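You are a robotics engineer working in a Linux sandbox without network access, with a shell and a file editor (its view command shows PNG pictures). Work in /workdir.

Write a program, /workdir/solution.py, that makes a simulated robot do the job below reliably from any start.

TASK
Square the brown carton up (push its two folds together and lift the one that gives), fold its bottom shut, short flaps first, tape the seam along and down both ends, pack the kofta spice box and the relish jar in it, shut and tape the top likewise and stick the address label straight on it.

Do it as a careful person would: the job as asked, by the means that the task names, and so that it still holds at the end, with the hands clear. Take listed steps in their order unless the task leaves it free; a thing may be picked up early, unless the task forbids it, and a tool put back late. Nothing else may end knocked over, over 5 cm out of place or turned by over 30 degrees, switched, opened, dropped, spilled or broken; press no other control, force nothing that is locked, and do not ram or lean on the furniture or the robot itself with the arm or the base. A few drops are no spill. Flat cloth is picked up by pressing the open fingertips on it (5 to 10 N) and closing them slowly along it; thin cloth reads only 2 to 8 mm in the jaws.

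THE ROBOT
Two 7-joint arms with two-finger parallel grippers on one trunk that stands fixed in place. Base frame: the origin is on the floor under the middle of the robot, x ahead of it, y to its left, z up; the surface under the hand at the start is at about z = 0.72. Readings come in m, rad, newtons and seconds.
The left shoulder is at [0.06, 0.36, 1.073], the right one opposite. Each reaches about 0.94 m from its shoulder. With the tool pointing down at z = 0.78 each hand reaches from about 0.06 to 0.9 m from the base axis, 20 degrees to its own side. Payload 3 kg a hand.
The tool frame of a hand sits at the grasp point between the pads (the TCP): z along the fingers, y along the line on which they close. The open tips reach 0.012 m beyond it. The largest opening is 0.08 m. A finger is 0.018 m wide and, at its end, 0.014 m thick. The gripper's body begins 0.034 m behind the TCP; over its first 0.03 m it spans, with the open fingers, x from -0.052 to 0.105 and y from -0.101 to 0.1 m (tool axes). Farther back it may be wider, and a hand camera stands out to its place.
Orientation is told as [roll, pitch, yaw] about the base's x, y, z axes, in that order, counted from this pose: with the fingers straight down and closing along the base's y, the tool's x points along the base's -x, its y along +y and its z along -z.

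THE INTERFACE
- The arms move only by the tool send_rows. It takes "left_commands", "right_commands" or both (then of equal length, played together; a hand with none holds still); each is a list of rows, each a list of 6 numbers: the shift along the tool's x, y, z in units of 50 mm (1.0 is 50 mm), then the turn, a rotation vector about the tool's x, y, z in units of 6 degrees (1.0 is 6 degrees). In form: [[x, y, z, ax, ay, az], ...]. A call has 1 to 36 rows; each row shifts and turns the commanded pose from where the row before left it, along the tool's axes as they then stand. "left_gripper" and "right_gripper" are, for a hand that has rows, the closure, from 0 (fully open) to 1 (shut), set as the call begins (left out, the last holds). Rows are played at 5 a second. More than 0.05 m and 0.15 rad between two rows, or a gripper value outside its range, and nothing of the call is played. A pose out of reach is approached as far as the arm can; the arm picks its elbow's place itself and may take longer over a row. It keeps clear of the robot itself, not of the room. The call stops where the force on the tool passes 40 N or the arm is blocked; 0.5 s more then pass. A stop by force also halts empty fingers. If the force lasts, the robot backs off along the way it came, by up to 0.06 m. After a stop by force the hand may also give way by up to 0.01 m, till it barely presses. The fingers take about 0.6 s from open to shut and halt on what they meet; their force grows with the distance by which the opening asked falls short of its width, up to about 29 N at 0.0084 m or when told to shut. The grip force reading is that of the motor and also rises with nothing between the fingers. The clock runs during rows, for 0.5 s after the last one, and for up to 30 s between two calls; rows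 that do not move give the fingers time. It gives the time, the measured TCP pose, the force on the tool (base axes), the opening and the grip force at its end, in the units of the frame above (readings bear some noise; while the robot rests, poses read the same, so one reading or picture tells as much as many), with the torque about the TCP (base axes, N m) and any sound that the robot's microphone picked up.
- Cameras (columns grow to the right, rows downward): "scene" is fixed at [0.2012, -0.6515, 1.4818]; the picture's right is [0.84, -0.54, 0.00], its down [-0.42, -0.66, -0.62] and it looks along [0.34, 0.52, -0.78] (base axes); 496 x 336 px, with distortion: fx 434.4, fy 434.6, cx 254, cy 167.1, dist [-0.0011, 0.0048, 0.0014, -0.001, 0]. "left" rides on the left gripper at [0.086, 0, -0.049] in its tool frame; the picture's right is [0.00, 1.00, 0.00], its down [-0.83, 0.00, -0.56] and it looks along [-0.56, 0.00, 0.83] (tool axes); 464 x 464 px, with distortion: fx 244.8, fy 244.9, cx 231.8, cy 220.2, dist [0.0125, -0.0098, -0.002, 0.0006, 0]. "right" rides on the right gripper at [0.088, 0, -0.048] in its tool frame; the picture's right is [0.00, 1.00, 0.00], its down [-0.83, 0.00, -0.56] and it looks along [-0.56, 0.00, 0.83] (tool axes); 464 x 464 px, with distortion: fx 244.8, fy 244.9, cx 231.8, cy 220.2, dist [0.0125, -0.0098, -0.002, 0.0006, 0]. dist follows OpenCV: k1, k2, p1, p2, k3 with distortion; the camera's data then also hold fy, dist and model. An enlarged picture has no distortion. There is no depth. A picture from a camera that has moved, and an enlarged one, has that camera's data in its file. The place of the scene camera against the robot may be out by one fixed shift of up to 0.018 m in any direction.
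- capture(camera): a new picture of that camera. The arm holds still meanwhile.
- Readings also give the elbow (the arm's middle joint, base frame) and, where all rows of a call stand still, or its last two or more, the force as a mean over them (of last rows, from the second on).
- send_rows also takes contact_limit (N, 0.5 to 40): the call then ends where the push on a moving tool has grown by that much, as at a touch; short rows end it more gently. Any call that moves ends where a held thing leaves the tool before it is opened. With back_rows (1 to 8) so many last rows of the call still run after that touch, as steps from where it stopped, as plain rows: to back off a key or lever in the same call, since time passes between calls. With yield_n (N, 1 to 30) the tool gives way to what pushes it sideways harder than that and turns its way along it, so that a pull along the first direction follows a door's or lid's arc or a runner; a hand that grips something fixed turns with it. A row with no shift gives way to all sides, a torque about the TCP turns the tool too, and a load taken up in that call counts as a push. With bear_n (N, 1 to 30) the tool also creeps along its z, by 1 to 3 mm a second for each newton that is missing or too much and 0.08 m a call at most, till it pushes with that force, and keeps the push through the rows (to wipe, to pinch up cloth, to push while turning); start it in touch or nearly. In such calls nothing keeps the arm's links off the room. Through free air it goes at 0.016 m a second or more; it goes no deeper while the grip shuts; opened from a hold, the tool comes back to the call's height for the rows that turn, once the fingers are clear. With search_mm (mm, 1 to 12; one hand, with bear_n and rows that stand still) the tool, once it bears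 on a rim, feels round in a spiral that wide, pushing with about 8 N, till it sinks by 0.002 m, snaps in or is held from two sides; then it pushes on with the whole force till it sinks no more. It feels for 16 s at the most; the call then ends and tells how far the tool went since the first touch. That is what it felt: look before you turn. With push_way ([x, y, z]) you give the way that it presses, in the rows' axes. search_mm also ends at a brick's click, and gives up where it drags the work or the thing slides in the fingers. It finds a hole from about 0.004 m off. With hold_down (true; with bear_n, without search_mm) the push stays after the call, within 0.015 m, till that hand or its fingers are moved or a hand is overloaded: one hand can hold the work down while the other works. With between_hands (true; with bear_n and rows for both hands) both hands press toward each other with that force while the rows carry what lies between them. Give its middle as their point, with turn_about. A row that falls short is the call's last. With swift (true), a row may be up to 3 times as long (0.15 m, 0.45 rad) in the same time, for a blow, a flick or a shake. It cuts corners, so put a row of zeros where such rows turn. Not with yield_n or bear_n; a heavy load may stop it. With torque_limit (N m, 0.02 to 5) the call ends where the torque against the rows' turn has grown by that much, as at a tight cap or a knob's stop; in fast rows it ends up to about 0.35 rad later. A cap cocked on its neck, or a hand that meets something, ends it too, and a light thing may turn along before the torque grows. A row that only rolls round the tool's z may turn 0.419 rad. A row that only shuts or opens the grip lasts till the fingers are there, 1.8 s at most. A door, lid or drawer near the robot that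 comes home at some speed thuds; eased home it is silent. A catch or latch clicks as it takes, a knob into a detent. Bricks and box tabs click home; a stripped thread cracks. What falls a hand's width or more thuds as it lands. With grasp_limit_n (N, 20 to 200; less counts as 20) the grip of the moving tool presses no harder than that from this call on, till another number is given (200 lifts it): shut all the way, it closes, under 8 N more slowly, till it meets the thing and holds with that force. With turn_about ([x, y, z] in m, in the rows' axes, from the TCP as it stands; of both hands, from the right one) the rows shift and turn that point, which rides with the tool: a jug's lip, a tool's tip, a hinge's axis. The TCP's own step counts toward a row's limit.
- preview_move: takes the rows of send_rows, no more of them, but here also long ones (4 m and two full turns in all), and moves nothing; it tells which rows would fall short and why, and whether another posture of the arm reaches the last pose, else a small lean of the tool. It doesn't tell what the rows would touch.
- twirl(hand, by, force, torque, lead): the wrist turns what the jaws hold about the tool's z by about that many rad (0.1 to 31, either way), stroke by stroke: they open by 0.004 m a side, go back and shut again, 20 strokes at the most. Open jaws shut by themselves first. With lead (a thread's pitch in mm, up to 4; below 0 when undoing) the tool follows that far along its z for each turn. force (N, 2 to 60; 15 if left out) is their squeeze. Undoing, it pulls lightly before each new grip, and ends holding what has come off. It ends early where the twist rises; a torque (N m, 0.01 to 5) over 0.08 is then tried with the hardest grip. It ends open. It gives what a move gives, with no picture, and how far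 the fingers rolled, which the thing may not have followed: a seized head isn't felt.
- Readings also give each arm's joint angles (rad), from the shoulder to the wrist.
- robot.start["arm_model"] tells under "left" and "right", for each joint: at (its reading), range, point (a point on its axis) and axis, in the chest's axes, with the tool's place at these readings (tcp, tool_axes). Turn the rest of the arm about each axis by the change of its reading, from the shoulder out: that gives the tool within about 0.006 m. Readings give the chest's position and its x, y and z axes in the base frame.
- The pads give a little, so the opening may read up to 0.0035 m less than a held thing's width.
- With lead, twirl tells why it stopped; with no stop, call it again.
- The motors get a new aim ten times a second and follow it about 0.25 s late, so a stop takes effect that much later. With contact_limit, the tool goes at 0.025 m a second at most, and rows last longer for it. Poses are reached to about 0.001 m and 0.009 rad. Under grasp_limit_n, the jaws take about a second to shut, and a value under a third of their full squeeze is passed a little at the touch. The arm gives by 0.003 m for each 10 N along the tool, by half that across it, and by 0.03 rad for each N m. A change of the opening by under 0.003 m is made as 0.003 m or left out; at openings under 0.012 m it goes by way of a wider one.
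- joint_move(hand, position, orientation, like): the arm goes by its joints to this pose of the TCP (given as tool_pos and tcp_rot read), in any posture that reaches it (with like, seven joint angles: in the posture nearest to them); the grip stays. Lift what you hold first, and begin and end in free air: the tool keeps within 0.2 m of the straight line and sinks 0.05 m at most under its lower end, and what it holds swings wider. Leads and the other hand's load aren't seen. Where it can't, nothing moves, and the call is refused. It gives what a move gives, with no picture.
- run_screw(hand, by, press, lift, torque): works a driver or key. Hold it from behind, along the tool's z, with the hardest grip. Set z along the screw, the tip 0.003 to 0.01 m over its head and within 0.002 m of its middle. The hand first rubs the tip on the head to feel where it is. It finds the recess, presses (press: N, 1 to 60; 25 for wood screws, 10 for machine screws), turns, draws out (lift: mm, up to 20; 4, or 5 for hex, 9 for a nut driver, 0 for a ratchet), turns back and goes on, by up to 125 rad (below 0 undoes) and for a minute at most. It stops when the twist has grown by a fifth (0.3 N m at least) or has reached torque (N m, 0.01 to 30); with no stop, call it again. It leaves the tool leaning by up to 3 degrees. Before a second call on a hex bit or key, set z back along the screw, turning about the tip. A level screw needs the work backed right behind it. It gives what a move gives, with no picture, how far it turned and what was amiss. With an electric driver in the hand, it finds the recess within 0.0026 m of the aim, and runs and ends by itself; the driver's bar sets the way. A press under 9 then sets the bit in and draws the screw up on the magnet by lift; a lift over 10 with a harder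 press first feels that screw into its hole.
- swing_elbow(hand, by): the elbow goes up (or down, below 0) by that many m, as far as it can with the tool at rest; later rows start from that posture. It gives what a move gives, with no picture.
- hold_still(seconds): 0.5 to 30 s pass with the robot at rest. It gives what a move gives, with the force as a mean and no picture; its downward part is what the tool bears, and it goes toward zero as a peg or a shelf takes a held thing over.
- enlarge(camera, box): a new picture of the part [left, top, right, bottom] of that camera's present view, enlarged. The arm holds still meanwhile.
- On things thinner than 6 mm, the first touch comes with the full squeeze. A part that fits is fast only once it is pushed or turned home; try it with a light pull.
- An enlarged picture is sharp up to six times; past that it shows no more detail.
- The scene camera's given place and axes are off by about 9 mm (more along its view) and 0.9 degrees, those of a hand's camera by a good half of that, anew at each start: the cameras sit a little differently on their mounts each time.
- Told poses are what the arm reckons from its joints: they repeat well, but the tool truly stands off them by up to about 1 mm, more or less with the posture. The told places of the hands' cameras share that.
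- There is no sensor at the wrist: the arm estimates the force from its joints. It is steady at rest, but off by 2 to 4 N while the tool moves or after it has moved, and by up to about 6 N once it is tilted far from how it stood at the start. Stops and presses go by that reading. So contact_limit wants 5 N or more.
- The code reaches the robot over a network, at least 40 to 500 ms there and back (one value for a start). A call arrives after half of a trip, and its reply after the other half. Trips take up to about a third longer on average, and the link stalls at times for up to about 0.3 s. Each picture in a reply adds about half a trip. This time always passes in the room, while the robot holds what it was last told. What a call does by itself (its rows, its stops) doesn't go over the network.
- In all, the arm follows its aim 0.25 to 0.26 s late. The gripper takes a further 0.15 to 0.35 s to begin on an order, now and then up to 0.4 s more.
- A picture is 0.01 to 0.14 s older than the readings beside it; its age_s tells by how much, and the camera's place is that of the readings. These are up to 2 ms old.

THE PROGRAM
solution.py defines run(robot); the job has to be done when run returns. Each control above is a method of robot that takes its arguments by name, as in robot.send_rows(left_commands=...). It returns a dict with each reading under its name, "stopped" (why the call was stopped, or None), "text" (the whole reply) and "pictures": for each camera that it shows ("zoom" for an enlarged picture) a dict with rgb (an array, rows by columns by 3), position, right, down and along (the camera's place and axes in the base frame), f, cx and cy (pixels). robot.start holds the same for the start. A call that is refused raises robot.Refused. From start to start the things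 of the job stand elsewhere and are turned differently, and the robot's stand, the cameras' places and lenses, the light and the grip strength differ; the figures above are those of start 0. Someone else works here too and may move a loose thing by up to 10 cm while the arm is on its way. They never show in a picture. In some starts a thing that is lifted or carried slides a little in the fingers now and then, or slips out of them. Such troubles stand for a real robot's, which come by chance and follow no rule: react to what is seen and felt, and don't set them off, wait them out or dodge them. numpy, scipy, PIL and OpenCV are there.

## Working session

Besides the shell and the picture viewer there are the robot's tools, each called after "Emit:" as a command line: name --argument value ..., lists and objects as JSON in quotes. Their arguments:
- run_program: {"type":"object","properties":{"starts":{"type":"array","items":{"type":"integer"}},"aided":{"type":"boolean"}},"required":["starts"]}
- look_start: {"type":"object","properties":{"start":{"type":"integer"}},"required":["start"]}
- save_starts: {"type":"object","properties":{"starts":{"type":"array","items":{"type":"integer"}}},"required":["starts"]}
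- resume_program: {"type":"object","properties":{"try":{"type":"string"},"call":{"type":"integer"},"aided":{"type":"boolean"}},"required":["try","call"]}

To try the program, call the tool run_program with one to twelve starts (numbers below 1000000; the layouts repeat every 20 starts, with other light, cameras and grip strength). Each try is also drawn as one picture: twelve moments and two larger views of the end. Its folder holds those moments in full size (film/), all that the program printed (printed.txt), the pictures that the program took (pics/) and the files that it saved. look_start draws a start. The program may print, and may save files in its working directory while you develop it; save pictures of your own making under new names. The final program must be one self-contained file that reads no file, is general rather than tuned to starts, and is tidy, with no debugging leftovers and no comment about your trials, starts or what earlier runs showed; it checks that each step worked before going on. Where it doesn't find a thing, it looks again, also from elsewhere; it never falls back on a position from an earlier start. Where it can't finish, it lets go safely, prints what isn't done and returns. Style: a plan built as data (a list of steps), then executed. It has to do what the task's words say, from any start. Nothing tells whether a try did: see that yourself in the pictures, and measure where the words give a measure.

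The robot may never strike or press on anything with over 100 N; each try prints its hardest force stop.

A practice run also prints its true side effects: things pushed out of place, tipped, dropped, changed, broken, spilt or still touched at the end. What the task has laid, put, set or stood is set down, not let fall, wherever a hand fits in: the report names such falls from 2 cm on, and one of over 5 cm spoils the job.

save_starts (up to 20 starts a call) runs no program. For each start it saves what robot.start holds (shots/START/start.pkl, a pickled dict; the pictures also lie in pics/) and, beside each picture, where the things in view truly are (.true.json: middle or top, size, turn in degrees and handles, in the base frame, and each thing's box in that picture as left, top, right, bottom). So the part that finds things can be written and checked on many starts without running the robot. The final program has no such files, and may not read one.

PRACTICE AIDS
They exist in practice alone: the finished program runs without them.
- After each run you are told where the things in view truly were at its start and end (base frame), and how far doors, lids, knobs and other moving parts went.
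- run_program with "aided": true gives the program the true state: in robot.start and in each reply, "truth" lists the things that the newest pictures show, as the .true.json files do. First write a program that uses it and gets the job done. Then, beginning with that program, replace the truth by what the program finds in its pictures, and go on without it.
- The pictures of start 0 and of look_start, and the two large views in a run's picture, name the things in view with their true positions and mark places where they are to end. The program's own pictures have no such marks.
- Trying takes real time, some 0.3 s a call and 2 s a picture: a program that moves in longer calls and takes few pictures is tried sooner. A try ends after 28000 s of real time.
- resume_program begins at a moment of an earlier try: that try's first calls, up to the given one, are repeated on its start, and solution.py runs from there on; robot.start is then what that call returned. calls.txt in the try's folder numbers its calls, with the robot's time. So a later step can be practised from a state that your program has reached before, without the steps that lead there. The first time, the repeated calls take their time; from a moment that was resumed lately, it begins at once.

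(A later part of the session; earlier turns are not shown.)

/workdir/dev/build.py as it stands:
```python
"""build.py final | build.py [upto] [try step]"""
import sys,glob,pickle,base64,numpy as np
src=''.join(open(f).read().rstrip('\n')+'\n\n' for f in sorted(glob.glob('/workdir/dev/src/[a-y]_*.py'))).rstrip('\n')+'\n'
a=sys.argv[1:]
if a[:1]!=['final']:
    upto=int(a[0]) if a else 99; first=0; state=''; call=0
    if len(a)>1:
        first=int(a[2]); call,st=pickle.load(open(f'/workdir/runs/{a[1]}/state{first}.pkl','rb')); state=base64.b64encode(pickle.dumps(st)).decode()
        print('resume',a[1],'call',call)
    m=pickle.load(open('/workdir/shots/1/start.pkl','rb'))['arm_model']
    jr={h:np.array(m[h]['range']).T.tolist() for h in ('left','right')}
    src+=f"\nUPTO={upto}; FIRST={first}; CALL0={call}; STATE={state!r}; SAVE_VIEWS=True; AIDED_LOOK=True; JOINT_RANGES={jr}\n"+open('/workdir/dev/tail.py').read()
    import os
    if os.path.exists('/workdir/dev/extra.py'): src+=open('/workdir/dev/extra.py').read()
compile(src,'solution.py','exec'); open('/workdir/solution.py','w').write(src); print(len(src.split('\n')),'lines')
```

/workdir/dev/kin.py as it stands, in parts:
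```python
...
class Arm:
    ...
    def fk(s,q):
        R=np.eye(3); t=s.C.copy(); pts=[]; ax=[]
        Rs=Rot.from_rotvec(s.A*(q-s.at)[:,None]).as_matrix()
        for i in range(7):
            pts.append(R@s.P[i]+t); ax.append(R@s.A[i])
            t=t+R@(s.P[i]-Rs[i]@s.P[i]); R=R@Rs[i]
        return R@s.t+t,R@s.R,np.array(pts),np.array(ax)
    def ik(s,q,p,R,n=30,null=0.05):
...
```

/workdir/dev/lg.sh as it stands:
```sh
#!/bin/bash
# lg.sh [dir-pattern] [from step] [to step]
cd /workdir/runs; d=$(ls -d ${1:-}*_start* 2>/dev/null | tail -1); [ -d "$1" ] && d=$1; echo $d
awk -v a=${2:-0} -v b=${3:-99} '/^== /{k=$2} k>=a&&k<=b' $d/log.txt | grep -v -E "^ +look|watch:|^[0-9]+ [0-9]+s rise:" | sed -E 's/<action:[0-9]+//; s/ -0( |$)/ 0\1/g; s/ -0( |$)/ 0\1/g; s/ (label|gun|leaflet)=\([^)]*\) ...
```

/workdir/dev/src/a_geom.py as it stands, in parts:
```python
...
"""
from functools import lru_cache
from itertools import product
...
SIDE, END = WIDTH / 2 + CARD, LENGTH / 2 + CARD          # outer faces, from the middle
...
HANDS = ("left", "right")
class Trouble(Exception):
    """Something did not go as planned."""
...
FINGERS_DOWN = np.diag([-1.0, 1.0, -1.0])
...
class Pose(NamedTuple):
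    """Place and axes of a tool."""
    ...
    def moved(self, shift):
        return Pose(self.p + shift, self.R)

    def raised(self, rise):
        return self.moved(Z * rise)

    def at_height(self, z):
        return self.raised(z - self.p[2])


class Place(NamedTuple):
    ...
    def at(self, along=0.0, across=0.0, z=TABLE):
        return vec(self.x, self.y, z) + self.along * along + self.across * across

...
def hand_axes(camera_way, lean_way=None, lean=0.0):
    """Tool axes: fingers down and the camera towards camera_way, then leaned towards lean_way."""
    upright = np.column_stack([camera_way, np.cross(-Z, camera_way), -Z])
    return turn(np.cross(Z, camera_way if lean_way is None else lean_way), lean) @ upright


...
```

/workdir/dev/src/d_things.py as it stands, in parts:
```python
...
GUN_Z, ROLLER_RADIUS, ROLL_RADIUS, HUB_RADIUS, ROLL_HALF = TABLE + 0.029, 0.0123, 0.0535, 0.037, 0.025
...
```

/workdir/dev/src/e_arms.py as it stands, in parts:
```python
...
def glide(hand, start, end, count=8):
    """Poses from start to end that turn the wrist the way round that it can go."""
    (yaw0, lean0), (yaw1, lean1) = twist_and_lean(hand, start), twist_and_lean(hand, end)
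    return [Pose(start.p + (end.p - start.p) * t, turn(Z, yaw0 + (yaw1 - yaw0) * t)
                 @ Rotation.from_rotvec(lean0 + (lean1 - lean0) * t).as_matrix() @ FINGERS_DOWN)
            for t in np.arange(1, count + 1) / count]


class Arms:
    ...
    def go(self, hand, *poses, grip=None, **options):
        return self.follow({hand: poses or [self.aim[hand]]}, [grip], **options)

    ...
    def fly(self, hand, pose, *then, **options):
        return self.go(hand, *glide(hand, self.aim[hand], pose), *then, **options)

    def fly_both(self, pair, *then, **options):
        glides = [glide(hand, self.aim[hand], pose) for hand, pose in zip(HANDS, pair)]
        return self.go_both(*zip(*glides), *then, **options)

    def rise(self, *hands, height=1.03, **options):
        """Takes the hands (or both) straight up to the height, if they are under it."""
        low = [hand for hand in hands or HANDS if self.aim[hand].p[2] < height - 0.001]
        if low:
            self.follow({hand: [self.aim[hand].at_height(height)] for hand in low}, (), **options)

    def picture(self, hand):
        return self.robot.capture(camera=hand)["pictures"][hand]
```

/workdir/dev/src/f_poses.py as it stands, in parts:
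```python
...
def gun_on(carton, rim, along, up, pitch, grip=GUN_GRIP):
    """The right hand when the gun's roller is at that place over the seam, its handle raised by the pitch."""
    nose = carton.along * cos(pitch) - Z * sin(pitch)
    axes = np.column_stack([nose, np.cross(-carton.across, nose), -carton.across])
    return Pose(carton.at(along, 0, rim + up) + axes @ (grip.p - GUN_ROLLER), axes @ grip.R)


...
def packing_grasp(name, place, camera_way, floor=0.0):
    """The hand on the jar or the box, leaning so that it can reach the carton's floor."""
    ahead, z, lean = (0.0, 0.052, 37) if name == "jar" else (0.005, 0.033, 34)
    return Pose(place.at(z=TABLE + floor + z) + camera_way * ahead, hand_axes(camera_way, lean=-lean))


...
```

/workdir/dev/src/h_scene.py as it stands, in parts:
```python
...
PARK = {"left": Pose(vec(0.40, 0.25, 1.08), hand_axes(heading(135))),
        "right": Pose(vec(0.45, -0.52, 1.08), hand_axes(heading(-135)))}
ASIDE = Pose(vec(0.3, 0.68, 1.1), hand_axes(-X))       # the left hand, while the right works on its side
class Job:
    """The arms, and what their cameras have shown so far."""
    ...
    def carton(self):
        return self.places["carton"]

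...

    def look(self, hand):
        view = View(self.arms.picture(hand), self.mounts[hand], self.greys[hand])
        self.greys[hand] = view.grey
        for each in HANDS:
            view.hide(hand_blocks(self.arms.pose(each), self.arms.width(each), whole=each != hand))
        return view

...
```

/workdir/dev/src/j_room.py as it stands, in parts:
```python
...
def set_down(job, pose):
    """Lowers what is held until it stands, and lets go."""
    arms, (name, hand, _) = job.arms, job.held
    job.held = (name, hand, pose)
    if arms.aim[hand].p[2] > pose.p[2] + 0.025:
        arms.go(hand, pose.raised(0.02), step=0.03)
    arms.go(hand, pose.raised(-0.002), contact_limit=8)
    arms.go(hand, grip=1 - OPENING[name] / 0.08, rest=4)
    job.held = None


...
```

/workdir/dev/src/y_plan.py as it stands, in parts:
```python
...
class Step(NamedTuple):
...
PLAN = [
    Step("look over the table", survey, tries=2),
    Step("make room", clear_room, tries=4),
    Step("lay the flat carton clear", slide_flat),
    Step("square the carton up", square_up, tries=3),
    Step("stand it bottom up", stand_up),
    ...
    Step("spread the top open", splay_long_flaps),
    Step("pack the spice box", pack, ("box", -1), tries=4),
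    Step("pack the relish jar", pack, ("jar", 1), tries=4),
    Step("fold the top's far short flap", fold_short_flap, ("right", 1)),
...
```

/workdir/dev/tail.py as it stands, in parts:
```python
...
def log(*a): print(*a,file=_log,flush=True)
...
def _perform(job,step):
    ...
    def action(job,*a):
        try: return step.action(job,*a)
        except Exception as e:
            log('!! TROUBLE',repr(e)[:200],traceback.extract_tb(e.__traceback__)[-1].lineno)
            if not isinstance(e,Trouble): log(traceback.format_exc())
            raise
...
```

View /tmp/m.png

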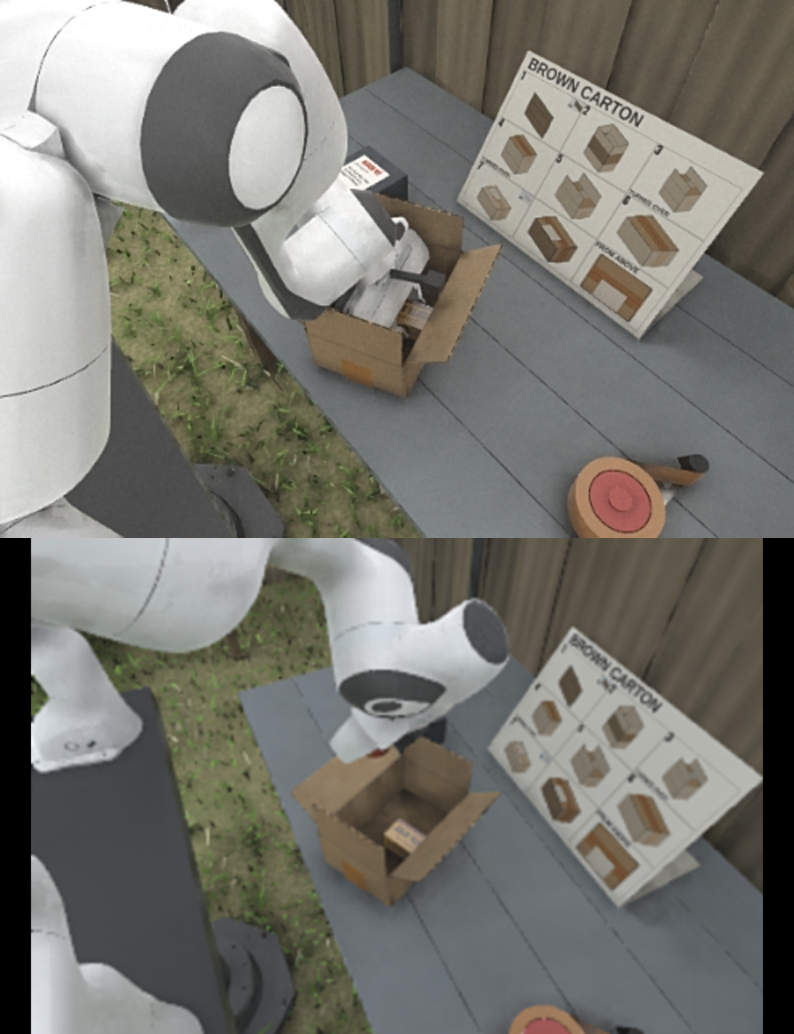

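```bash
cd /workdir/dev; cat > extra.py <<'EOF'
def sub(k,fn):
    st=Step('exp',fn); PLAN[PLAN.index(FULL[k])]=st; FULL[k]=st
def exp(job):
    arms=job.arms
    arms.fly_both([ASIDE,PARK['right']],grips=(0,0.45))
    for side,lean,lat,drop in ((1,33,.0355,0),(-1,33,.0355,0),(-1,31,.047,0),(-1,33,.0355,.02)):
        out=job.carton.across*side
        pose=Pose(job.carton.at(0,side*lat,.744),hand_axes(out,lean=-lean))
        arms.fly('right',pose.at_height(1.0).moved(-out*.009)); arms.go('right',pose.at_height(.83))
        if drop:
            arms.reply=arms.robot.swing_elbow(hand='right',by=-drop)
        log('side',side,lean,lat,drop,np.round(arms.reply['right_joint angles'],2))
        try: arms.go('right',pose.at_height(.785),step=.02); arms.go('right',pose,contact_limit=6)
        except Trouble: pass
        arms.go('right',pose.at_height(.83),pose.at_height(1.0).moved(-out*.009))
    raise Trouble('done')
sub(11,exp)
EOF
python build.py 99 075_start21 11
```

```text
resume 075_start21 call 181
1730 lines
```

Emit:
resume_program --try "075_start21" --call 181 --aided true

```text
start 21: the program ran to its end; ended at 459 s after 24 calls; force stops 0; side effects: none; picture: runs/076_start21/film.png
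truly, at the start (base frame, m): brown carton middle [0.55, -0.175, 0.722], turned -90.0 degrees; kofta spice box middle [0.508, 0.16, 0.74], turned 68.0 degrees; brown carton inside top [0.505, -0.175, 0.798], turned -90.0 degrees; relish jar middle [0.414, 0.169, 0.752], turned 52.0 degrees; address label middle [0.645, 0.08, 0.795], turned -90.0 degrees; brown carton back bottom flap middle [0.461, -0.325, 0.731], turned to 0.0 degrees (shut 90.0, open 0.0); brown carton back wall middle [0.55, -0.325, 0.731], turned to 178.0 degrees (shut 90.0, open 0.0); label feeder middle [0.671, 0.08, 0.757], turned -90.0 degrees; brown carton front bottom flap middle [0.461, -0.175, 0.722], turned to 0.0 degrees (shut 90.0, open 0.0); brown carton left bottom flap middle [0.465, -0.14, 0.728], turned to 0.0 degrees (shut 90.0, open 0.0); brown carton left wall middle [0.55, -0.14, 0.728], turned to 2.0 degrees (shut 90.0, open 0.0); brown carton back top flap middle [0.639, -0.325, 0.731], turned to 0.0 degrees (shut 90.0, open 0.0); brown carton front top flap middle [0.639, -0.175, 0.722], turned to 0.0 degrees (shut 90.0, open 0.0); brown carton left top flap middle [0.635, -0.14, 0.728], turned to 0.0 degrees (shut 90.0, open 0.0); red tape gun middle [0.514, -0.606, 0.749], turned 10.0 degrees
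truly, at the end (base frame, m): brown carton middle [0.486, -0.109, 0.772], turned 24.0 degrees; kofta spice box middle [0.508, 0.16, 0.74], turned 68.0 degrees; brown carton inside top [0.518, -0.179, 0.728], turned 24.0 degrees; relish jar middle [0.426, 0.246, 0.752], turned 52.0 degrees; address label middle [0.645, 0.08, 0.795], turned -90.0 degrees; brown carton back top flap middle [0.567, -0.274, 0.847], turned to -51.3 degrees (shut 90.0, open 0.0); brown carton left top flap middle [0.42, -0.223, 0.857], turned to 2.5 degrees (shut 90.0, open 0.0); brown carton right top flap middle [0.623, -0.132, 0.857], turned to -0.0 degrees (shut 90.0, open 0.0); brown carton front top flap middle [0.474, -0.083, 0.848], turned to -49.5 degrees (shut 90.0, open 0.0); brown carton back wall middle [0.555, -0.247, 0.772], turned to 92.5 degrees (shut 90.0, open 0.0); brown carton left wall middle [0.419, -0.224, 0.772], turned to 87.5 degrees (shut 90.0, open 0.0); brown carton right wall middle [0.623, -0.132, 0.772], turned to 87.5 degrees (shut 90.0, open 0.0); brown carton back bottom flap middle [0.539, -0.212, 0.722], turned to 90.1 degrees (shut 90.0, open 0.0); brown carton left bottom flap middle [0.453, -0.207, 0.726], turned to 89.8 degrees (shut 90.0, open 0.0); brown carton right bottom flap middle [0.588, -0.149, 0.726], turned to 89.8 degrees (shut 90.0, open 0.0); brown carton front bottom flap middle [0.502, -0.144, 0.722], turned to 90.1 degrees (shut 90.0, open 0.0)
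truly, parts that move: brown carton back bottom flap turns from 90 (shut) to 0 (open) degrees: 0 at the start, -13.5 to 90.4 on the way, 90.1 at the end; brown carton back wall turns from 90 (shut) to 0 (open) degrees: 178 at the start, 45 to 178 on the way, 92.5 at the end; brown carton front bottom flap turns from 90 (shut) to 0 (open) degrees: 0 at the start, -2 to 90.3 on the way, 90.1 at the end; brown carton left bottom flap turns from 90 (shut) to 0 (open) degrees: 0 at the start, 0 to 112.8 on the way, 89.8 at the end; brown carton left wall turns from 90 (shut) to 0 (open) degrees: 2 at the start, 2 to 135 on the way, 87.5 at the end; brown carton back top flap turns from 90 (shut) to 0 (open) degrees: 0 at the start, -100.8 to 4.5 on the way, -51.3 at the end; brown carton front top flap turns from 90 (shut) to 0 (open) degrees: 0 at the start, -98.6 to 1.5 on the way, -49.5 at the end; brown carton left top flap turns from 90 (shut) to 0 (open) degrees: 0 at the start, 0 to 4.6 on the way, 2.5 at the end
Stopped: done. Not done: exp; pack the relish jar; fold the top's far short flap; fold the top's near short flap; raise the top's long flaps; fold the
```

```bash
cd /workdir/dev; W=170 ./lg.sh "" 11 11 | grep -v "exp:.*| = $" ; ./lg.sh "" 11 11 | grep -c .
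```

```text
076_start21
== 11 exp (call 181)
182 412s exp:1717 |L 298 678 1097 F 0 0 -1 w80.0 e3 |R 452 -520 1080 F 0 1 0 w44.2 e7 | c 486 -110 772 y24 t90 w88 t 0 ? -50 -51 
side 1 33 0.0355 0 [0.11 0.36 0.21 2.31 0.8  0.73 0.78]
side -1 33 0.0355 0 [ 0.18  0.37  0.26  2.3  -1.03  0.8  -0.71]
191 434s exp:1725 |R 538 -208 759 F 1 -1 -1 w44.2 e12 | c 486 -110 772 y24 t90 w88 t 3 ? -50 -51  STOP stopped in row 1 (right hand): the arm was blocked (forearm on some
192 436s exp:1727 |R 530 -204 998 F 1 -1 -2 w44.2 e1 | c 486 -110 772 y24 t90 w88 t 2 ? -50 -51 
side -1 31 0.047 0 [ 0.16  0.35  0.22  2.32 -1.02  0.74 -0.75]
196 444s exp:1725 |R 542 -219 757 F -1 -1 -1 w44.2 e11 | c 486 -110 772 y24 t90 w88 t 5 ? -50 -51  STOP stopped in row 1 (right hand): the arm was blocked (forearm on som
197 446s exp:1727 |R 536 -215 999 F 0 -1 -4 w44.2 e0 | c 486 -110 772 y24 t90 w88 t 2 ? -50 -51 
side -1 33 0.0355 0.02 [-0.34  0.49  0.78  2.29 -1.24  0.99 -0.62]
202 456s exp:1725 |R 533 -212 762 F 0 1 -2 w44.2 e27 | c 486 -109 772 y24 t90 w88 t 2 ? -50 -51  STOP stopped in row 1 (right hand): the arm was blocked (forearm on somet
!! TROUBLE Trouble('done') 1728
   cpu 0s  carton=(0.520,-0.179,24)[-1,-1,0] jar=(0.429,0.242,0)[3,-4] box=(0.508,0.159,69)[-1,-1,1] | c 486 -109 772 y24 t90 w88 t 2 0 -50 -51
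30
```

```bash
cd /workdir/dev; rm extra.py; cat > /tmp/q.py <<'EOF'
import sys; sys.path.insert(0,'/workdir/dev')
from lib import *
import kin
from scipy.optimize import least_squares
for h in HANDS:
    a=kin.Arm(h); q=a.q0.copy(); s=Pose(*a.fk(q)[:2])
    for P in glide(h,s,PARK[h]): q,_,_=a.ik(q,P.p,P.R,20)
    def f(q):
        p,R=a.fk(q)[:2]; return np.r_[p-PARK[h].p,Rotation.from_matrix(R@PARK[h].R.T).as_rotvec(),q[2]]
    print(h,q,least_squares(f,q).x,a.lo,a.hi)
EOF
python /tmp/q.py; grep -n "joint_move" -r /workdir/dev/*.py | head -3
```

```text
left [ 0.2195 -0.6087  0.0852  2.6272  0.0542  1.1219 -0.5194] [ 0.3128 -0.6065 -0.      2.6276  0.0001  1.1205 -0.4726] [-2.8623 -1.7279 -2.8623  0.1047 -2.8623 -0.576  -3.6477] [2.8623 1.7279 2.8623 3.0369 2.8623 3.1241 2.0769]
right [-0.1053 -0.4033 -0.2639  2.4532 -0.116   1.0817 -1.0795] [-0.3896 -0.389  -0.      2.4547  0.0002  1.0757 -1.1751] [-2.8623 -1.7279 -2.8623  0.1047 -2.8623 -0.576  -3.6477] [2.8623 1.7279 2.8623 3.0369 2.8623 3.1241 2.0769]
/workdir/dev/base.py:108:    o=b.note(b.r.joint_move(hand=h,position=[float(v) for v in p],orientation=[float(v) for v in R_to_rpy(R)],**kw)); b.cmd[h]=b.pose(h); return o
/workdir/dev/e2.py:14:            b.note(robot.joint_move(hand='right',position=list(p),orientation=list(R_to_rpy(R))))
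```

```bash
cd /workdir/dev; python - <<'EOF'
import re
def rep(f,a,b,n=1):
    p='/workdir/dev/src/'+f; s=open(p).read(); assert s.count(a)>=1,(f,a); open(p,'w').write(s.replace(a,b) if n==0 else s.replace(a,b,n))
rep('y_plan.py','("box", -1)','("box", 1)'); rep('y_plan.py','("jar", 1)','("jar", -1)')
rep('f_poses.py','(0.0, 0.052, 37) if name','(0.0, 0.052, 34) if name')
rep('h_scene.py','ASIDE = ','''PARK_JOINTS = {"left": [0.31, -0.61, 0.0, 2.63, 0.0, 1.12, -0.47], "right": [-0.39, -0.39, 0.0, 2.45, 0.0, 1.08, -1.18]}
ASIDE = ''')
rep('e_arms.py','''    def picture(self, hand):''','''    def twist(self, hand):
        """How far the upper arm is twisted, which happens bit by bit as the hand travels."""
        return abs(np.degrees(self.reply[hand + "_joint angles"][2]))

    def take_posture(self, hand, joints):
        angles = Rotation.from_matrix(self.aim[hand].R @ FINGERS_DOWN).as_euler("xyz")
        self.reply = self.robot.joint_move(hand=hand, position=self.aim[hand].p.tolist(), orientation=angles.tolist(), like=joints)
        self.aim[hand] = self.pose(hand)

    def picture(self, hand):''')
rep('h_scene.py','''    def look(self, hand):''','''    def untwist(self):
        """Brings the elbows back on top, where they keep clear of each other."""
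        twisted = [hand for hand in HANDS if self.arms.twist(hand) > 40]
        if twisted:
            self.arms.rise()
            self.arms.fly_both([PARK[hand] for hand in HANDS])
        for hand in twisted:
            self.arms.take_posture(hand, PARK_JOINTS[hand])

    def look(self, hand):''')
rep('y_plan.py','''        try:
            return step.action''','''        try:
            job.untwist()
            return step.action''')
rep('j_room.py','''    arms.go(hand, pose.raised(-0.002), contact_limit=8)
''','''    with suppress(Trouble):
        arms.go(hand, pose.raised(-0.002), contact_limit=8)
''')
rep('a_geom.py','from functools','from contextlib import suppress\nfrom functools')
EOF
sed -i "s/+(f\" j{g.argmin()+1}:{g.min():.2f}\" if g.min()<0.3 else '')/+(f\" j{g.argmin()+1}:{g.min():.2f}\" if g.min()<0.3 else '')+(f' tw{q[2]:.1f}' if abs(q[2])>.7 else '')/" tail.py; python build.py 99 075_start21 11
```

```text
resume 075_start21 call 181
1735 lines
```

Emit:
resume_program --try "075_start21" --call 181 --aided true

```text
start 21: the program ran to its end; ended at 700 s after 139 calls; force stops 0; side effects: kit tape gun on the floor; picture: runs/077_start21/film.png
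truly, at the start (base frame, m): brown carton middle [0.55, -0.175, 0.722], turned -90.0 degrees; kofta spice box middle [0.508, 0.16, 0.74], turned 68.0 degrees; brown carton inside top [0.505, -0.175, 0.798], turned -90.0 degrees; relish jar middle [0.414, 0.169, 0.752], turned 52.0 degrees; address label middle [0.645, 0.08, 0.795], turned -90.0 degrees; brown carton back bottom flap middle [0.461, -0.325, 0.731], turned to 0.0 degrees (shut 90.0, open 0.0); brown carton back wall middle [0.55, -0.325, 0.731], turned to 178.0 degrees (shut 90.0, open 0.0); label feeder middle [0.671, 0.08, 0.757], turned -90.0 degrees; brown carton front bottom flap middle [0.461, -0.175, 0.722], turned to 0.0 degrees (shut 90.0, open 0.0); brown carton left bottom flap middle [0.465, -0.14, 0.728], turned to 0.0 degrees (shut 90.0, open 0.0); brown carton left wall middle [0.55, -0.14, 0.728], turned to 2.0 degrees (shut 90.0, open 0.0); brown carton back top flap middle [0.639, -0.325, 0.731], turned to 0.0 degrees (shut 90.0, open 0.0); brown carton front top flap middle [0.639, -0.175, 0.722], turned to 0.0 degrees (shut 90.0, open 0.0); brown carton left top flap middle [0.635, -0.14, 0.728], turned to 0.0 degrees (shut 90.0, open 0.0); red tape gun middle [0.514, -0.606, 0.749], turned 10.0 degrees
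truly, at the end (base frame, m): brown carton middle [0.5, -0.106, 0.772], turned 23.0 degrees; kofta spice box middle [0.519, -0.15, 0.743], turned -67.0 degrees; relish jar middle [0.549, -0.222, 0.755], turned -175.0 degrees; address label middle [0.645, 0.08, 0.795], turned -90.0 degrees; brown carton back top flap middle [0.554, -0.219, 0.848], turned to 48.6 degrees (shut 90.0, open 0.0); brown carton left top flap middle [0.464, -0.203, 0.82], turned to 88.5 degrees (shut 90.0, open 0.0); brown carton left wall middle [0.429, -0.219, 0.772], turned to 87.8 degrees (shut 90.0, open 0.0); brown carton back wall middle [0.565, -0.245, 0.772], turned to 92.2 degrees (shut 90.0, open 0.0)
truly, parts that move: brown carton back bottom flap turns from 90 (shut) to 0 (open) degrees: 0 at the start, 0 to 90.1 on the way, 90 at the end; brown carton back wall turns from 90 (shut) to 0 (open) degrees: 178 at the start, 92.2 to 178 on the way, 92.2 at the end; brown carton front bottom flap turns from 90 (shut) to 0 (open) degrees: 0 at the start, 0 to 90.1 on the way, 90 at the end; brown carton left bottom flap turns from 90 (shut) to 0 (open) degrees: 0 at the start, 0 to 89.8 on the way, 89.7 at the end; brown carton left wall turns from 90 (shut) to 0 (open) degrees: 2 at the start, 2 to 87.8 on the way, 87.8 at the end; brown carton back top flap turns from 90 (shut) to 0 (open) degrees: 0 at the start, -51.3 to 90.3 on the way, 48.6 at the end; brown carton front top flap turns from 90 (shut) to 0 (open) degrees: 0 at the start, -49.8 to 89.4 on the way, 45.4 at the end; brown carton left top flap turns from 90 (shut) to 0 (open) degrees: 0 at the start, 0 to 123.8 on the way, 88.5 at the end
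Stopped: the gun is nowhere to be seen. Not done: tape the top; stick the label on; end
```

```bash
cd /workdir/dev; W=170 ./lg.sh "" 11 16 | grep -E "==|cpu|TROUB|STOP|untw|tw[-0-9]|fit m" ; W=190 ./lg.sh "" 17 18
```

```text
== 11 pack the spice box (call 181)
182 410s untwist:970 |L 399 249 1079 F 0 0 -1 w80.0 e-22 |R 452 -520 1080 F 1 2 -1 w80.0 e7 | c 486 -110 772 y24 t90 w88 t 0 0 -50 -51 
183 412s take_posture:703<untwist:972 |L 400 250 1079 F -1 1 -1 w80.0 e-0 | = 
200 450s pack:1485 |L 301 680 1101 F 0 -2 1 w63.4 e29 tw-0.8 | = 
   fit measure_standing:1036<pack:1498 [  0.5197  -0.1793  24.0583  92.3782 -50.9781   0.4401 -50.2037   1.8016] 0.76
   cpu 2s  carton=(0.520,-0.179,24)[-1,-0,0] jar=(0.429,0.242,0)[3,-4] box=(0.517,0.150,0)[10,303,66] | c 486 -110 772 y24 t90 w88 t 0 0 -50 -51
== 12 pack the relish jar (call 222)
223 500s pack:1485 |L 302 680 1101 F -2 1 1 w80.0 e29 tw-0.8 | = 
238 528s set_down:1158<pack:1496 |R 539 -222 774 F 1 -1 1 w51.5 e5 | =  STOP stopped in row 1 (right hand): the force on the tool changed by as much as was asked; the 
   fit measure_standing:1036<pack:1498 [  0.52    -0.1801  24.1209  92.1633 -50.7587   0.4788 -50.1537   1.9308] 0.77
   cpu 1s  carton=(0.520,-0.180,24)[-1,-1,0] jar=(0.427,0.245,0)[-112,469] box=(0.517,0.150,0)[10,303,66] | c 486 -110 772 y24 t90 w88 t 0 0 -50 -51
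== 13 fold the top's far short flap (call 245)
   fit measure_standing:1036<fold_short_flap:1460 [  0.5214  -0.1806  23.6833  92.0223 -50.7875  62.7161 -49.7884   1.4837] 0.80
   cpu 0s  carton=(0.521,-0.181,24)[-1,-0,-0] jar=(0.427,0.245,0)[-112,470] box=(0.517,0.150,0)[9,304,66] | c 488 -111 772 y24 t90 w87 t 0 62 -50 -51
== 14 fold the top's near short flap (call 255)
   fit measure_standing:1036<fold_short_flap:1460 [  0.5302  -0.1758  23.0817  92.4682 -50.6138  85.1266 -49.8223  62.6681] 0.80
   cpu 1s  carton=(0.530,-0.176,23)[-0,-1,0] jar=(0.427,0.245,0)[-120,466] box=(0.517,0.150,0)[0,299,67] | c 497 -106 772 y23 t90 w87 t 65 62 -49 -51
== 15 raise the top's long flaps (call 265)
   fit measure_standing:1036<raise_long_flaps:1474 [  0.5302  -0.1763  23.2819  92.0162 -18.076   65.1785 -17.51    66.8183] 0.81
   cpu 1s  carton=(0.530,-0.176,23)[0,-1,0] jar=(0.427,0.245,0)[-120,466] box=(0.517,0.150,0)[0,300,67] | c 497 -106 772 y23 t90 w88 t 65 62 -17 -18
== 16 fold the top's long flaps (call 273)
   fit measure_standing:1036<fold_long_flaps:1361 [ 0.532  -0.1763 22.7786 91.5962 50.7328 66.7664 38.2833 79.6191] 0.84
   cpu 0s  carton=(0.532,-0.176,23)[-1,-0,-0] jar=(0.427,0.245,0)[-121,466] box=(0.517,0.150,0)[-2,299,67] | c 500 -106 772 y23 t90 w88 t 88 89 39 48
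077_start21
== 17 tape the top (call 290)
291 645s tape_seam:1397 |R 450 -520 1080 F -1 2 1 w79.7 e2 | = 
292 648s take:1133<tape_seam:1398 |R 486 -629 887 F 0 2 -1 w55.7 e-2 | = 
   fit confirm:1006<take:1135 [ 0.5157 -0.6066 11.0518] 0.55
294 650s take:1137<tape_seam:1398 |R 489 -630 806 F -1 0 0 w55.7 e-3 | = 
   fit confirm:1006<take:1135 [ 0.5149 -0.6062 11.9765] 0.32
296 654s take:1137<tape_seam:1398 |R 489 -630 746 F -1 1 1 w55.7 e-3 | = 
297 656s take:1140<tape_seam:1398 |R 489 -630 746 F -1 2 2 w22.1 e-3 | =  inhand -30 17 -3 t0
   fit measure_gun_grip:1382<take:1145 [-0.0105  0.0052  0.9522] 0.24
299 658s take:1146<tape_seam:1398 |R 488 -630 776 F 0 1 -4 w21.8 e-3 | =  inhand -28 16 27 t0
301 665s hold_seam:1367<tape_seam:1399 |L 452 -210 885 F -2 1 -1 w80.0 e5 | = 
302 668s hold_seam:1368<tape_seam:1399 |L 452 -211 838 F -3 -1 12 w78.7 e5 | c 500 -106 772 y23 t90 w88 t 90 90 89 89 
304 671s tape_seam:1402 |R 508 -585 1035 F 0 0 -2 w0.0 e0 | c 500 -106 772 y23 t90 w88 t 90 90 84 82 heard: thud STOP stopped in row 3 (right hand): the held thing left the tool; the command
!! TROUBLE Trouble('stopped in row 3 (right hand): the held thing left the tool; the commanded pose is now the measured one') 670
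305 673s let_go:1585 |R 487 -630 980 F 0 1 0 w0.0 e0 | c 500 -106 772 y23 t90 w88 t 90 90 83 82 heard: thud
306 676s set_down:1156<let_go:1586 |R 487 -630 767 F 0 0 1 w0.0 e-3 | = 
307 677s set_down:1158<let_go:1586 |R 487 -630 744 F 0 2 2 w0.0 e-3 | = 
308 679s set_down:1159<let_go:1586 |R 487 -630 744 F -2 1 1 w56.0 e-3 | = 
309 681s let_go:1587 |R 486 -630 886 F -1 1 -1 w56.0 e-2 | = 
312 688s seek:996<let_go:1589 |L 401 248 1088 F -2 0 -1 w80.0 e8 |R 426 -300 1095 F 0 1 -1 w56.0 e-5 | = 
314 691s seek:996<let_go:1589 |L 401 249 1088 F -2 0 0 w80.0 e8 |R 646 -300 1096 F -3 1 0 w56.0 e5 | = 
316 695s seek:996<let_go:1589 |L 401 249 1088 F -1 0 0 w80.0 e8 |R 616 -520 1096 F -2 2 0 w56.0 e2 | = 
318 698s seek:996<let_go:1589 |L 401 249 1088 F -2 1 0 w80.0 e8 |R 426 -520 1096 F 0 1 -1 w56.0 e-2 | = 
   cpu 2s  carton=(0.532,-0.176,23)[-1,-0,-0] jar=(0.427,0.245,0)[-122,467] box=(0.517,0.150,0)[-2,300,67] | c 500 -106 772 y23 t90 w88 t 88 89 45 49
```

```bash
cd /workdir/runs/077_start21; sed -n '296,306p' calls.txt | cut -c1-200; ls film pics | tr '\n' ' ' | cut -c1-900
```

```text
296 654.2 s send_rows
297 656.5 s send_rows
298 656.8 s capture
299 658.4 s send_rows
300 660.5 s send_rows
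301 664.9 s send_rows
302 667.9 s send_rows
303 669.0 s send_rows
304 670.8 s send_rows
305 673.2 s send_rows
306 675.6 s send_rows
film: 00_407s.png 01_408s.png 02_456s.png 03_481s.png 04_495s.png 05_539s.png 06_563s.png 07_601s.png 08_633s.png 09_643s.png 10_699s.png 11_700s.png  pics: 219_scene.json 219_scene.png 224_left.json 224_left.png 226_left.json 226_left.png 237_left.json 237_left.png 242_right.json 242_right.png 244_right.json 244_right.png 250_right.json 250_right.png 252_right.json 252_right.png 261_left.json 261_left.png 262_right.json 262_right.png 263_scene.json 263_scene.png 266_right.json 266_right.png 268_right.json 268_right.png 274_right.json 274_right.png 277_right.json 277_right.png 285_left.json 285_left.png 286_right.json 286_right.png 287_scene.json 287_scene.png 295_left.json 295_left.png 296_right.json 296_right.png 297_scene.json 297_scene.png 305_left.json 305_left.png 306_right.json 306_right.png 307_scene.json 307_scene.png 313_left.json 313_left.png 314_right.json 314_right.png 315_s
```

View /workdir/runs/077_start21/film.png

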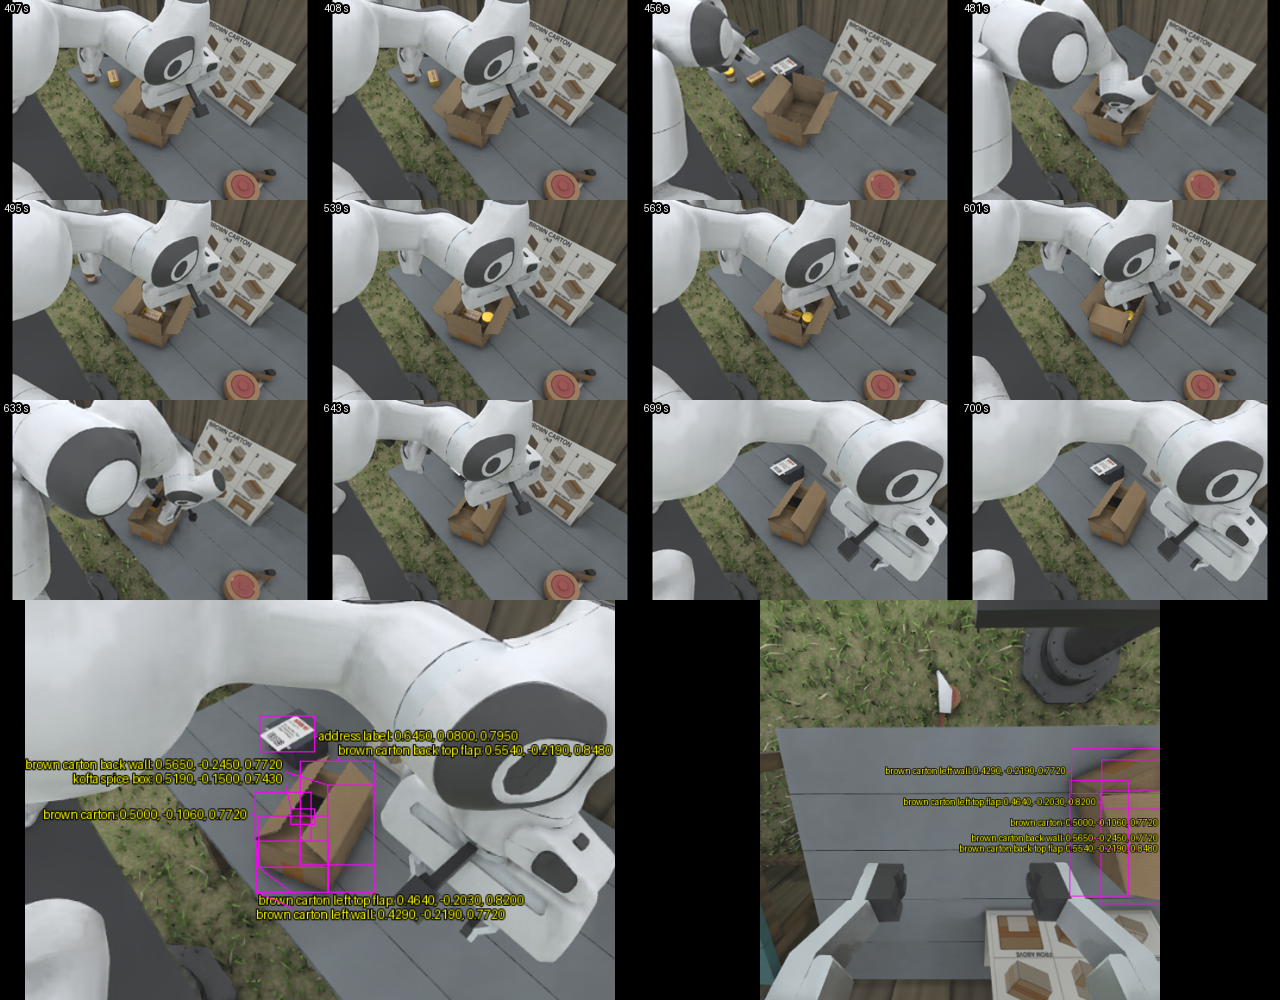

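```bash
cd /workdir/dev; cat > sub.py <<'EOF'
def sub(k,fn):
    st=Step('exp',fn); PLAN[PLAN.index(FULL[k])]=st; FULL[k]=st
EOF
cat sub.py - > extra.py <<'EOF'
_st['calls']=303
def exp(job):
    arms=job.arms; arms.aim={h:arms.pose(h) for h in HANDS}; job.held=('gun','right',arms.aim['right']); carton=job.carton
    log({k:v for k,v in arms.reply.items() if k.startswith('right_f') or k.startswith('right_w') or k=='right_torque'})
    job.look('right'); arms.go('right',rest=1)
    above = gun_on(carton, job.rim, END+ROLLER_RADIUS + 0.015, 0.04, 92)
    try:
        for P in glide('right',arms.aim['right'],above.moved(-carton.across * 0.12 - carton.along * 0.08)):
            arms.go('right',P,step=.035,spin=6); log(arms.reply['right_finger_force'],arms.reply['right_torque']); job.look('right')
    except Trouble as e:
        log(arms.reply['text']); job.look('right')
    job.held=None
    raise Trouble('done')
Job.untwist=lambda j:None
let_go=lambda j:None
sub(17,exp)
EOF
python build.py 99 077_start21 17
```

```text
resume 077_start21 call 290
1753 lines
```

Emit:
resume_program --try "077_start21" --call 303 --aided true

```text
start 21: the program ran to its end; ended at 686 s after 19 calls; force stops 2, the hardest at 47 N; side effects: kit carton left top is still touched; kit carton back top is still touched; picture: runs/078_start21/film.png
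truly, at the start (base frame, m): brown carton middle [0.55, -0.175, 0.722], turned -90.0 degrees; kofta spice box middle [0.508, 0.16, 0.74], turned 68.0 degrees; brown carton inside top [0.505, -0.175, 0.798], turned -90.0 degrees; relish jar middle [0.414, 0.169, 0.752], turned 52.0 degrees; address label middle [0.645, 0.08, 0.795], turned -90.0 degrees; brown carton back bottom flap middle [0.461, -0.325, 0.731], turned to 0.0 degrees (shut 90.0, open 0.0); brown carton back wall middle [0.55, -0.325, 0.731], turned to 178.0 degrees (shut 90.0, open 0.0); label feeder middle [0.671, 0.08, 0.757], turned -90.0 degrees; brown carton front bottom flap middle [0.461, -0.175, 0.722], turned to 0.0 degrees (shut 90.0, open 0.0); brown carton left bottom flap middle [0.465, -0.14, 0.728], turned to 0.0 degrees (shut 90.0, open 0.0); brown carton left wall middle [0.55, -0.14, 0.728], turned to 2.0 degrees (shut 90.0, open 0.0); brown carton back top flap middle [0.639, -0.325, 0.731], turned to 0.0 degrees (shut 90.0, open 0.0); brown carton front top flap middle [0.639, -0.175, 0.722], turned to 0.0 degrees (shut 90.0, open 0.0); brown carton left top flap middle [0.635, -0.14, 0.728], turned to 0.0 degrees (shut 90.0, open 0.0); red tape gun middle [0.514, -0.606, 0.749], turned 10.0 degrees
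truly, at the end (base frame, m): brown carton middle [0.473, -0.1, 0.773], turned 25.0 degrees; kofta spice box middle [0.495, -0.142, 0.744], turned -65.0 degrees; brown carton inside top [0.506, -0.169, 0.728], turned 25.0 degrees; relish jar middle [0.528, -0.213, 0.755], turned -173.0 degrees; address label middle [0.645, 0.08, 0.795], turned -90.0 degrees; brown carton left top flap middle [0.44, -0.199, 0.832], turned to 71.1 degrees (shut 90.0, open 0.0); brown carton back top flap middle [0.547, -0.241, 0.861], turned to -7.5 degrees (shut 90.0, open 0.0); brown carton left wall middle [0.408, -0.216, 0.773], turned to 87.4 degrees (shut 90.0, open 0.0); brown carton back wall middle [0.545, -0.236, 0.772], turned to 92.6 degrees (shut 90.0, open 0.0); brown carton front top flap middle [0.469, -0.09, 0.86], turned to -17.7 degrees (shut 90.0, open 0.0); brown carton left bottom flap middle [0.442, -0.198, 0.726], turned to 89.7 degrees (shut 90.0, open 0.0); brown carton right top flap middle [0.58, -0.136, 0.837], turned to 62.8 degrees (shut 90.0, open 0.0); brown carton back bottom flap middle [0.528, -0.202, 0.722], turned to 89.9 degrees (shut 90.0, open 0.0); brown carton front bottom flap middle [0.49, -0.134, 0.722], turned to 89.9 degrees (shut 90.0, open 0.0); brown carton right bottom flap middle [0.576, -0.138, 0.726], turned to 89.7 degrees (shut 90.0, open 0.0); brown carton right wall middle [0.61, -0.12, 0.773], turned to 87.4 degrees (shut 90.0, open 0.0)
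truly, parts that move: brown carton back bottom flap turns from 90 (shut) to 0 (open) degrees: 0 at the start, 0 to 90.1 on the way, 89.9 at the end; brown carton back wall turns from 90 (shut) to 0 (open) degrees: 178 at the start, 92.3 to 178 on the way, 92.6 at the end; brown carton front bottom flap turns from 90 (shut) to 0 (open) degrees: 0 at the start, 0 to 90.1 on the way, 89.9 at the end; brown carton left bottom flap turns from 90 (shut) to 0 (open) degrees: 0 at the start, 0 to 89.8 on the way, 89.7 at the end; brown carton left wall turns from 90 (shut) to 0 (open) degrees: 2 at the start, 2 to 87.7 on the way, 87.4 at the end; brown carton back top flap turns from 90 (shut) to 0 (open) degrees: 0 at the start, -51.3 to 20.9 on the way, -7.5 at the end; brown carton front top flap turns from 90 (shut) to 0 (open) degrees: 0 at the start, -49.8 to 1.4 on the way, -17.7 at the end; brown carton left top flap turns from 90 (shut) to 0 (open) degrees: 0 at the start, 0 to 119.2 on the way, 71.1 at the end
Stopped: done. Not done: exp; stick the label on; end
```

```bash
cd /workdir/dev; W=230 ./lg.sh "" 17 17 | head -50
```

```text
078_start21
== 17 exp (call 303)
{'right_wrist_force': [0.0, 0.3, -2.5], 'right_torque': [-0.14, 0.01, 0.07], 'right_width': 0.0, 'right_finger_force': 18.0}
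305 669s exp:1741 |R 493 -644 1087 F 0 0 -2 w0.0 e2 | c 473 -100 773 y25 t90 w87 t 71 63 -18 -7 
306 671s exp:1745 |R 515 -594 1081 F -1 -1 -1 w0.0 e0 | = 
17.9 [0.08, -0.09, -0.06]
308 673s exp:1745 |R 537 -546 1075 F -1 1 0 w0.0 e-0 | = 
18.1 [-0.27, -0.12, -0.01]
310 675s exp:1745 |R 560 -495 1067 F -2 0 -2 w0.0 e-1 | = 
18.3 [0.29, -0.2, -0.15]
312 677s exp:1745 |R 581 -446 1061 F -2 2 0 w0.0 e-0 | = 
18.1 [0.07, -0.26, -0.06]
314 679s exp:1745 |R 603 -396 1055 F -3 3 0 w0.0 e1 | = 
18.2 [0.05, -0.2, -0.02]
316 681s exp:1745 |R 625 -346 1048 F -3 2 0 w0.0 e4 | c 473 -100 773 y25 t90 w87 t 71 63 -18 -8 
18.0 [0.09, -0.29, -0.21]
318 683s exp:1745 |R 647 -296 1042 F -3 3 -1 w0.0 e6 | = 
18.3 [0.34, -0.14, -0.11]
320 685s exp:1745 |R 669 -247 1035 F -2 1 -1 w0.0 e8 | = 
18.4 [0.39, -0.2, -0.44]
!! TROUBLE Trouble('done') 1749
   cpu 0s  carton=(0.532,-0.176,23)[18,-17,-2] jar=(0.427,0.245,0)[-101,458] box=(0.517,0.150,0)[22,292,65] | c 473 -100 773 y25 t90 w87 t 71 63 -18 -8
```

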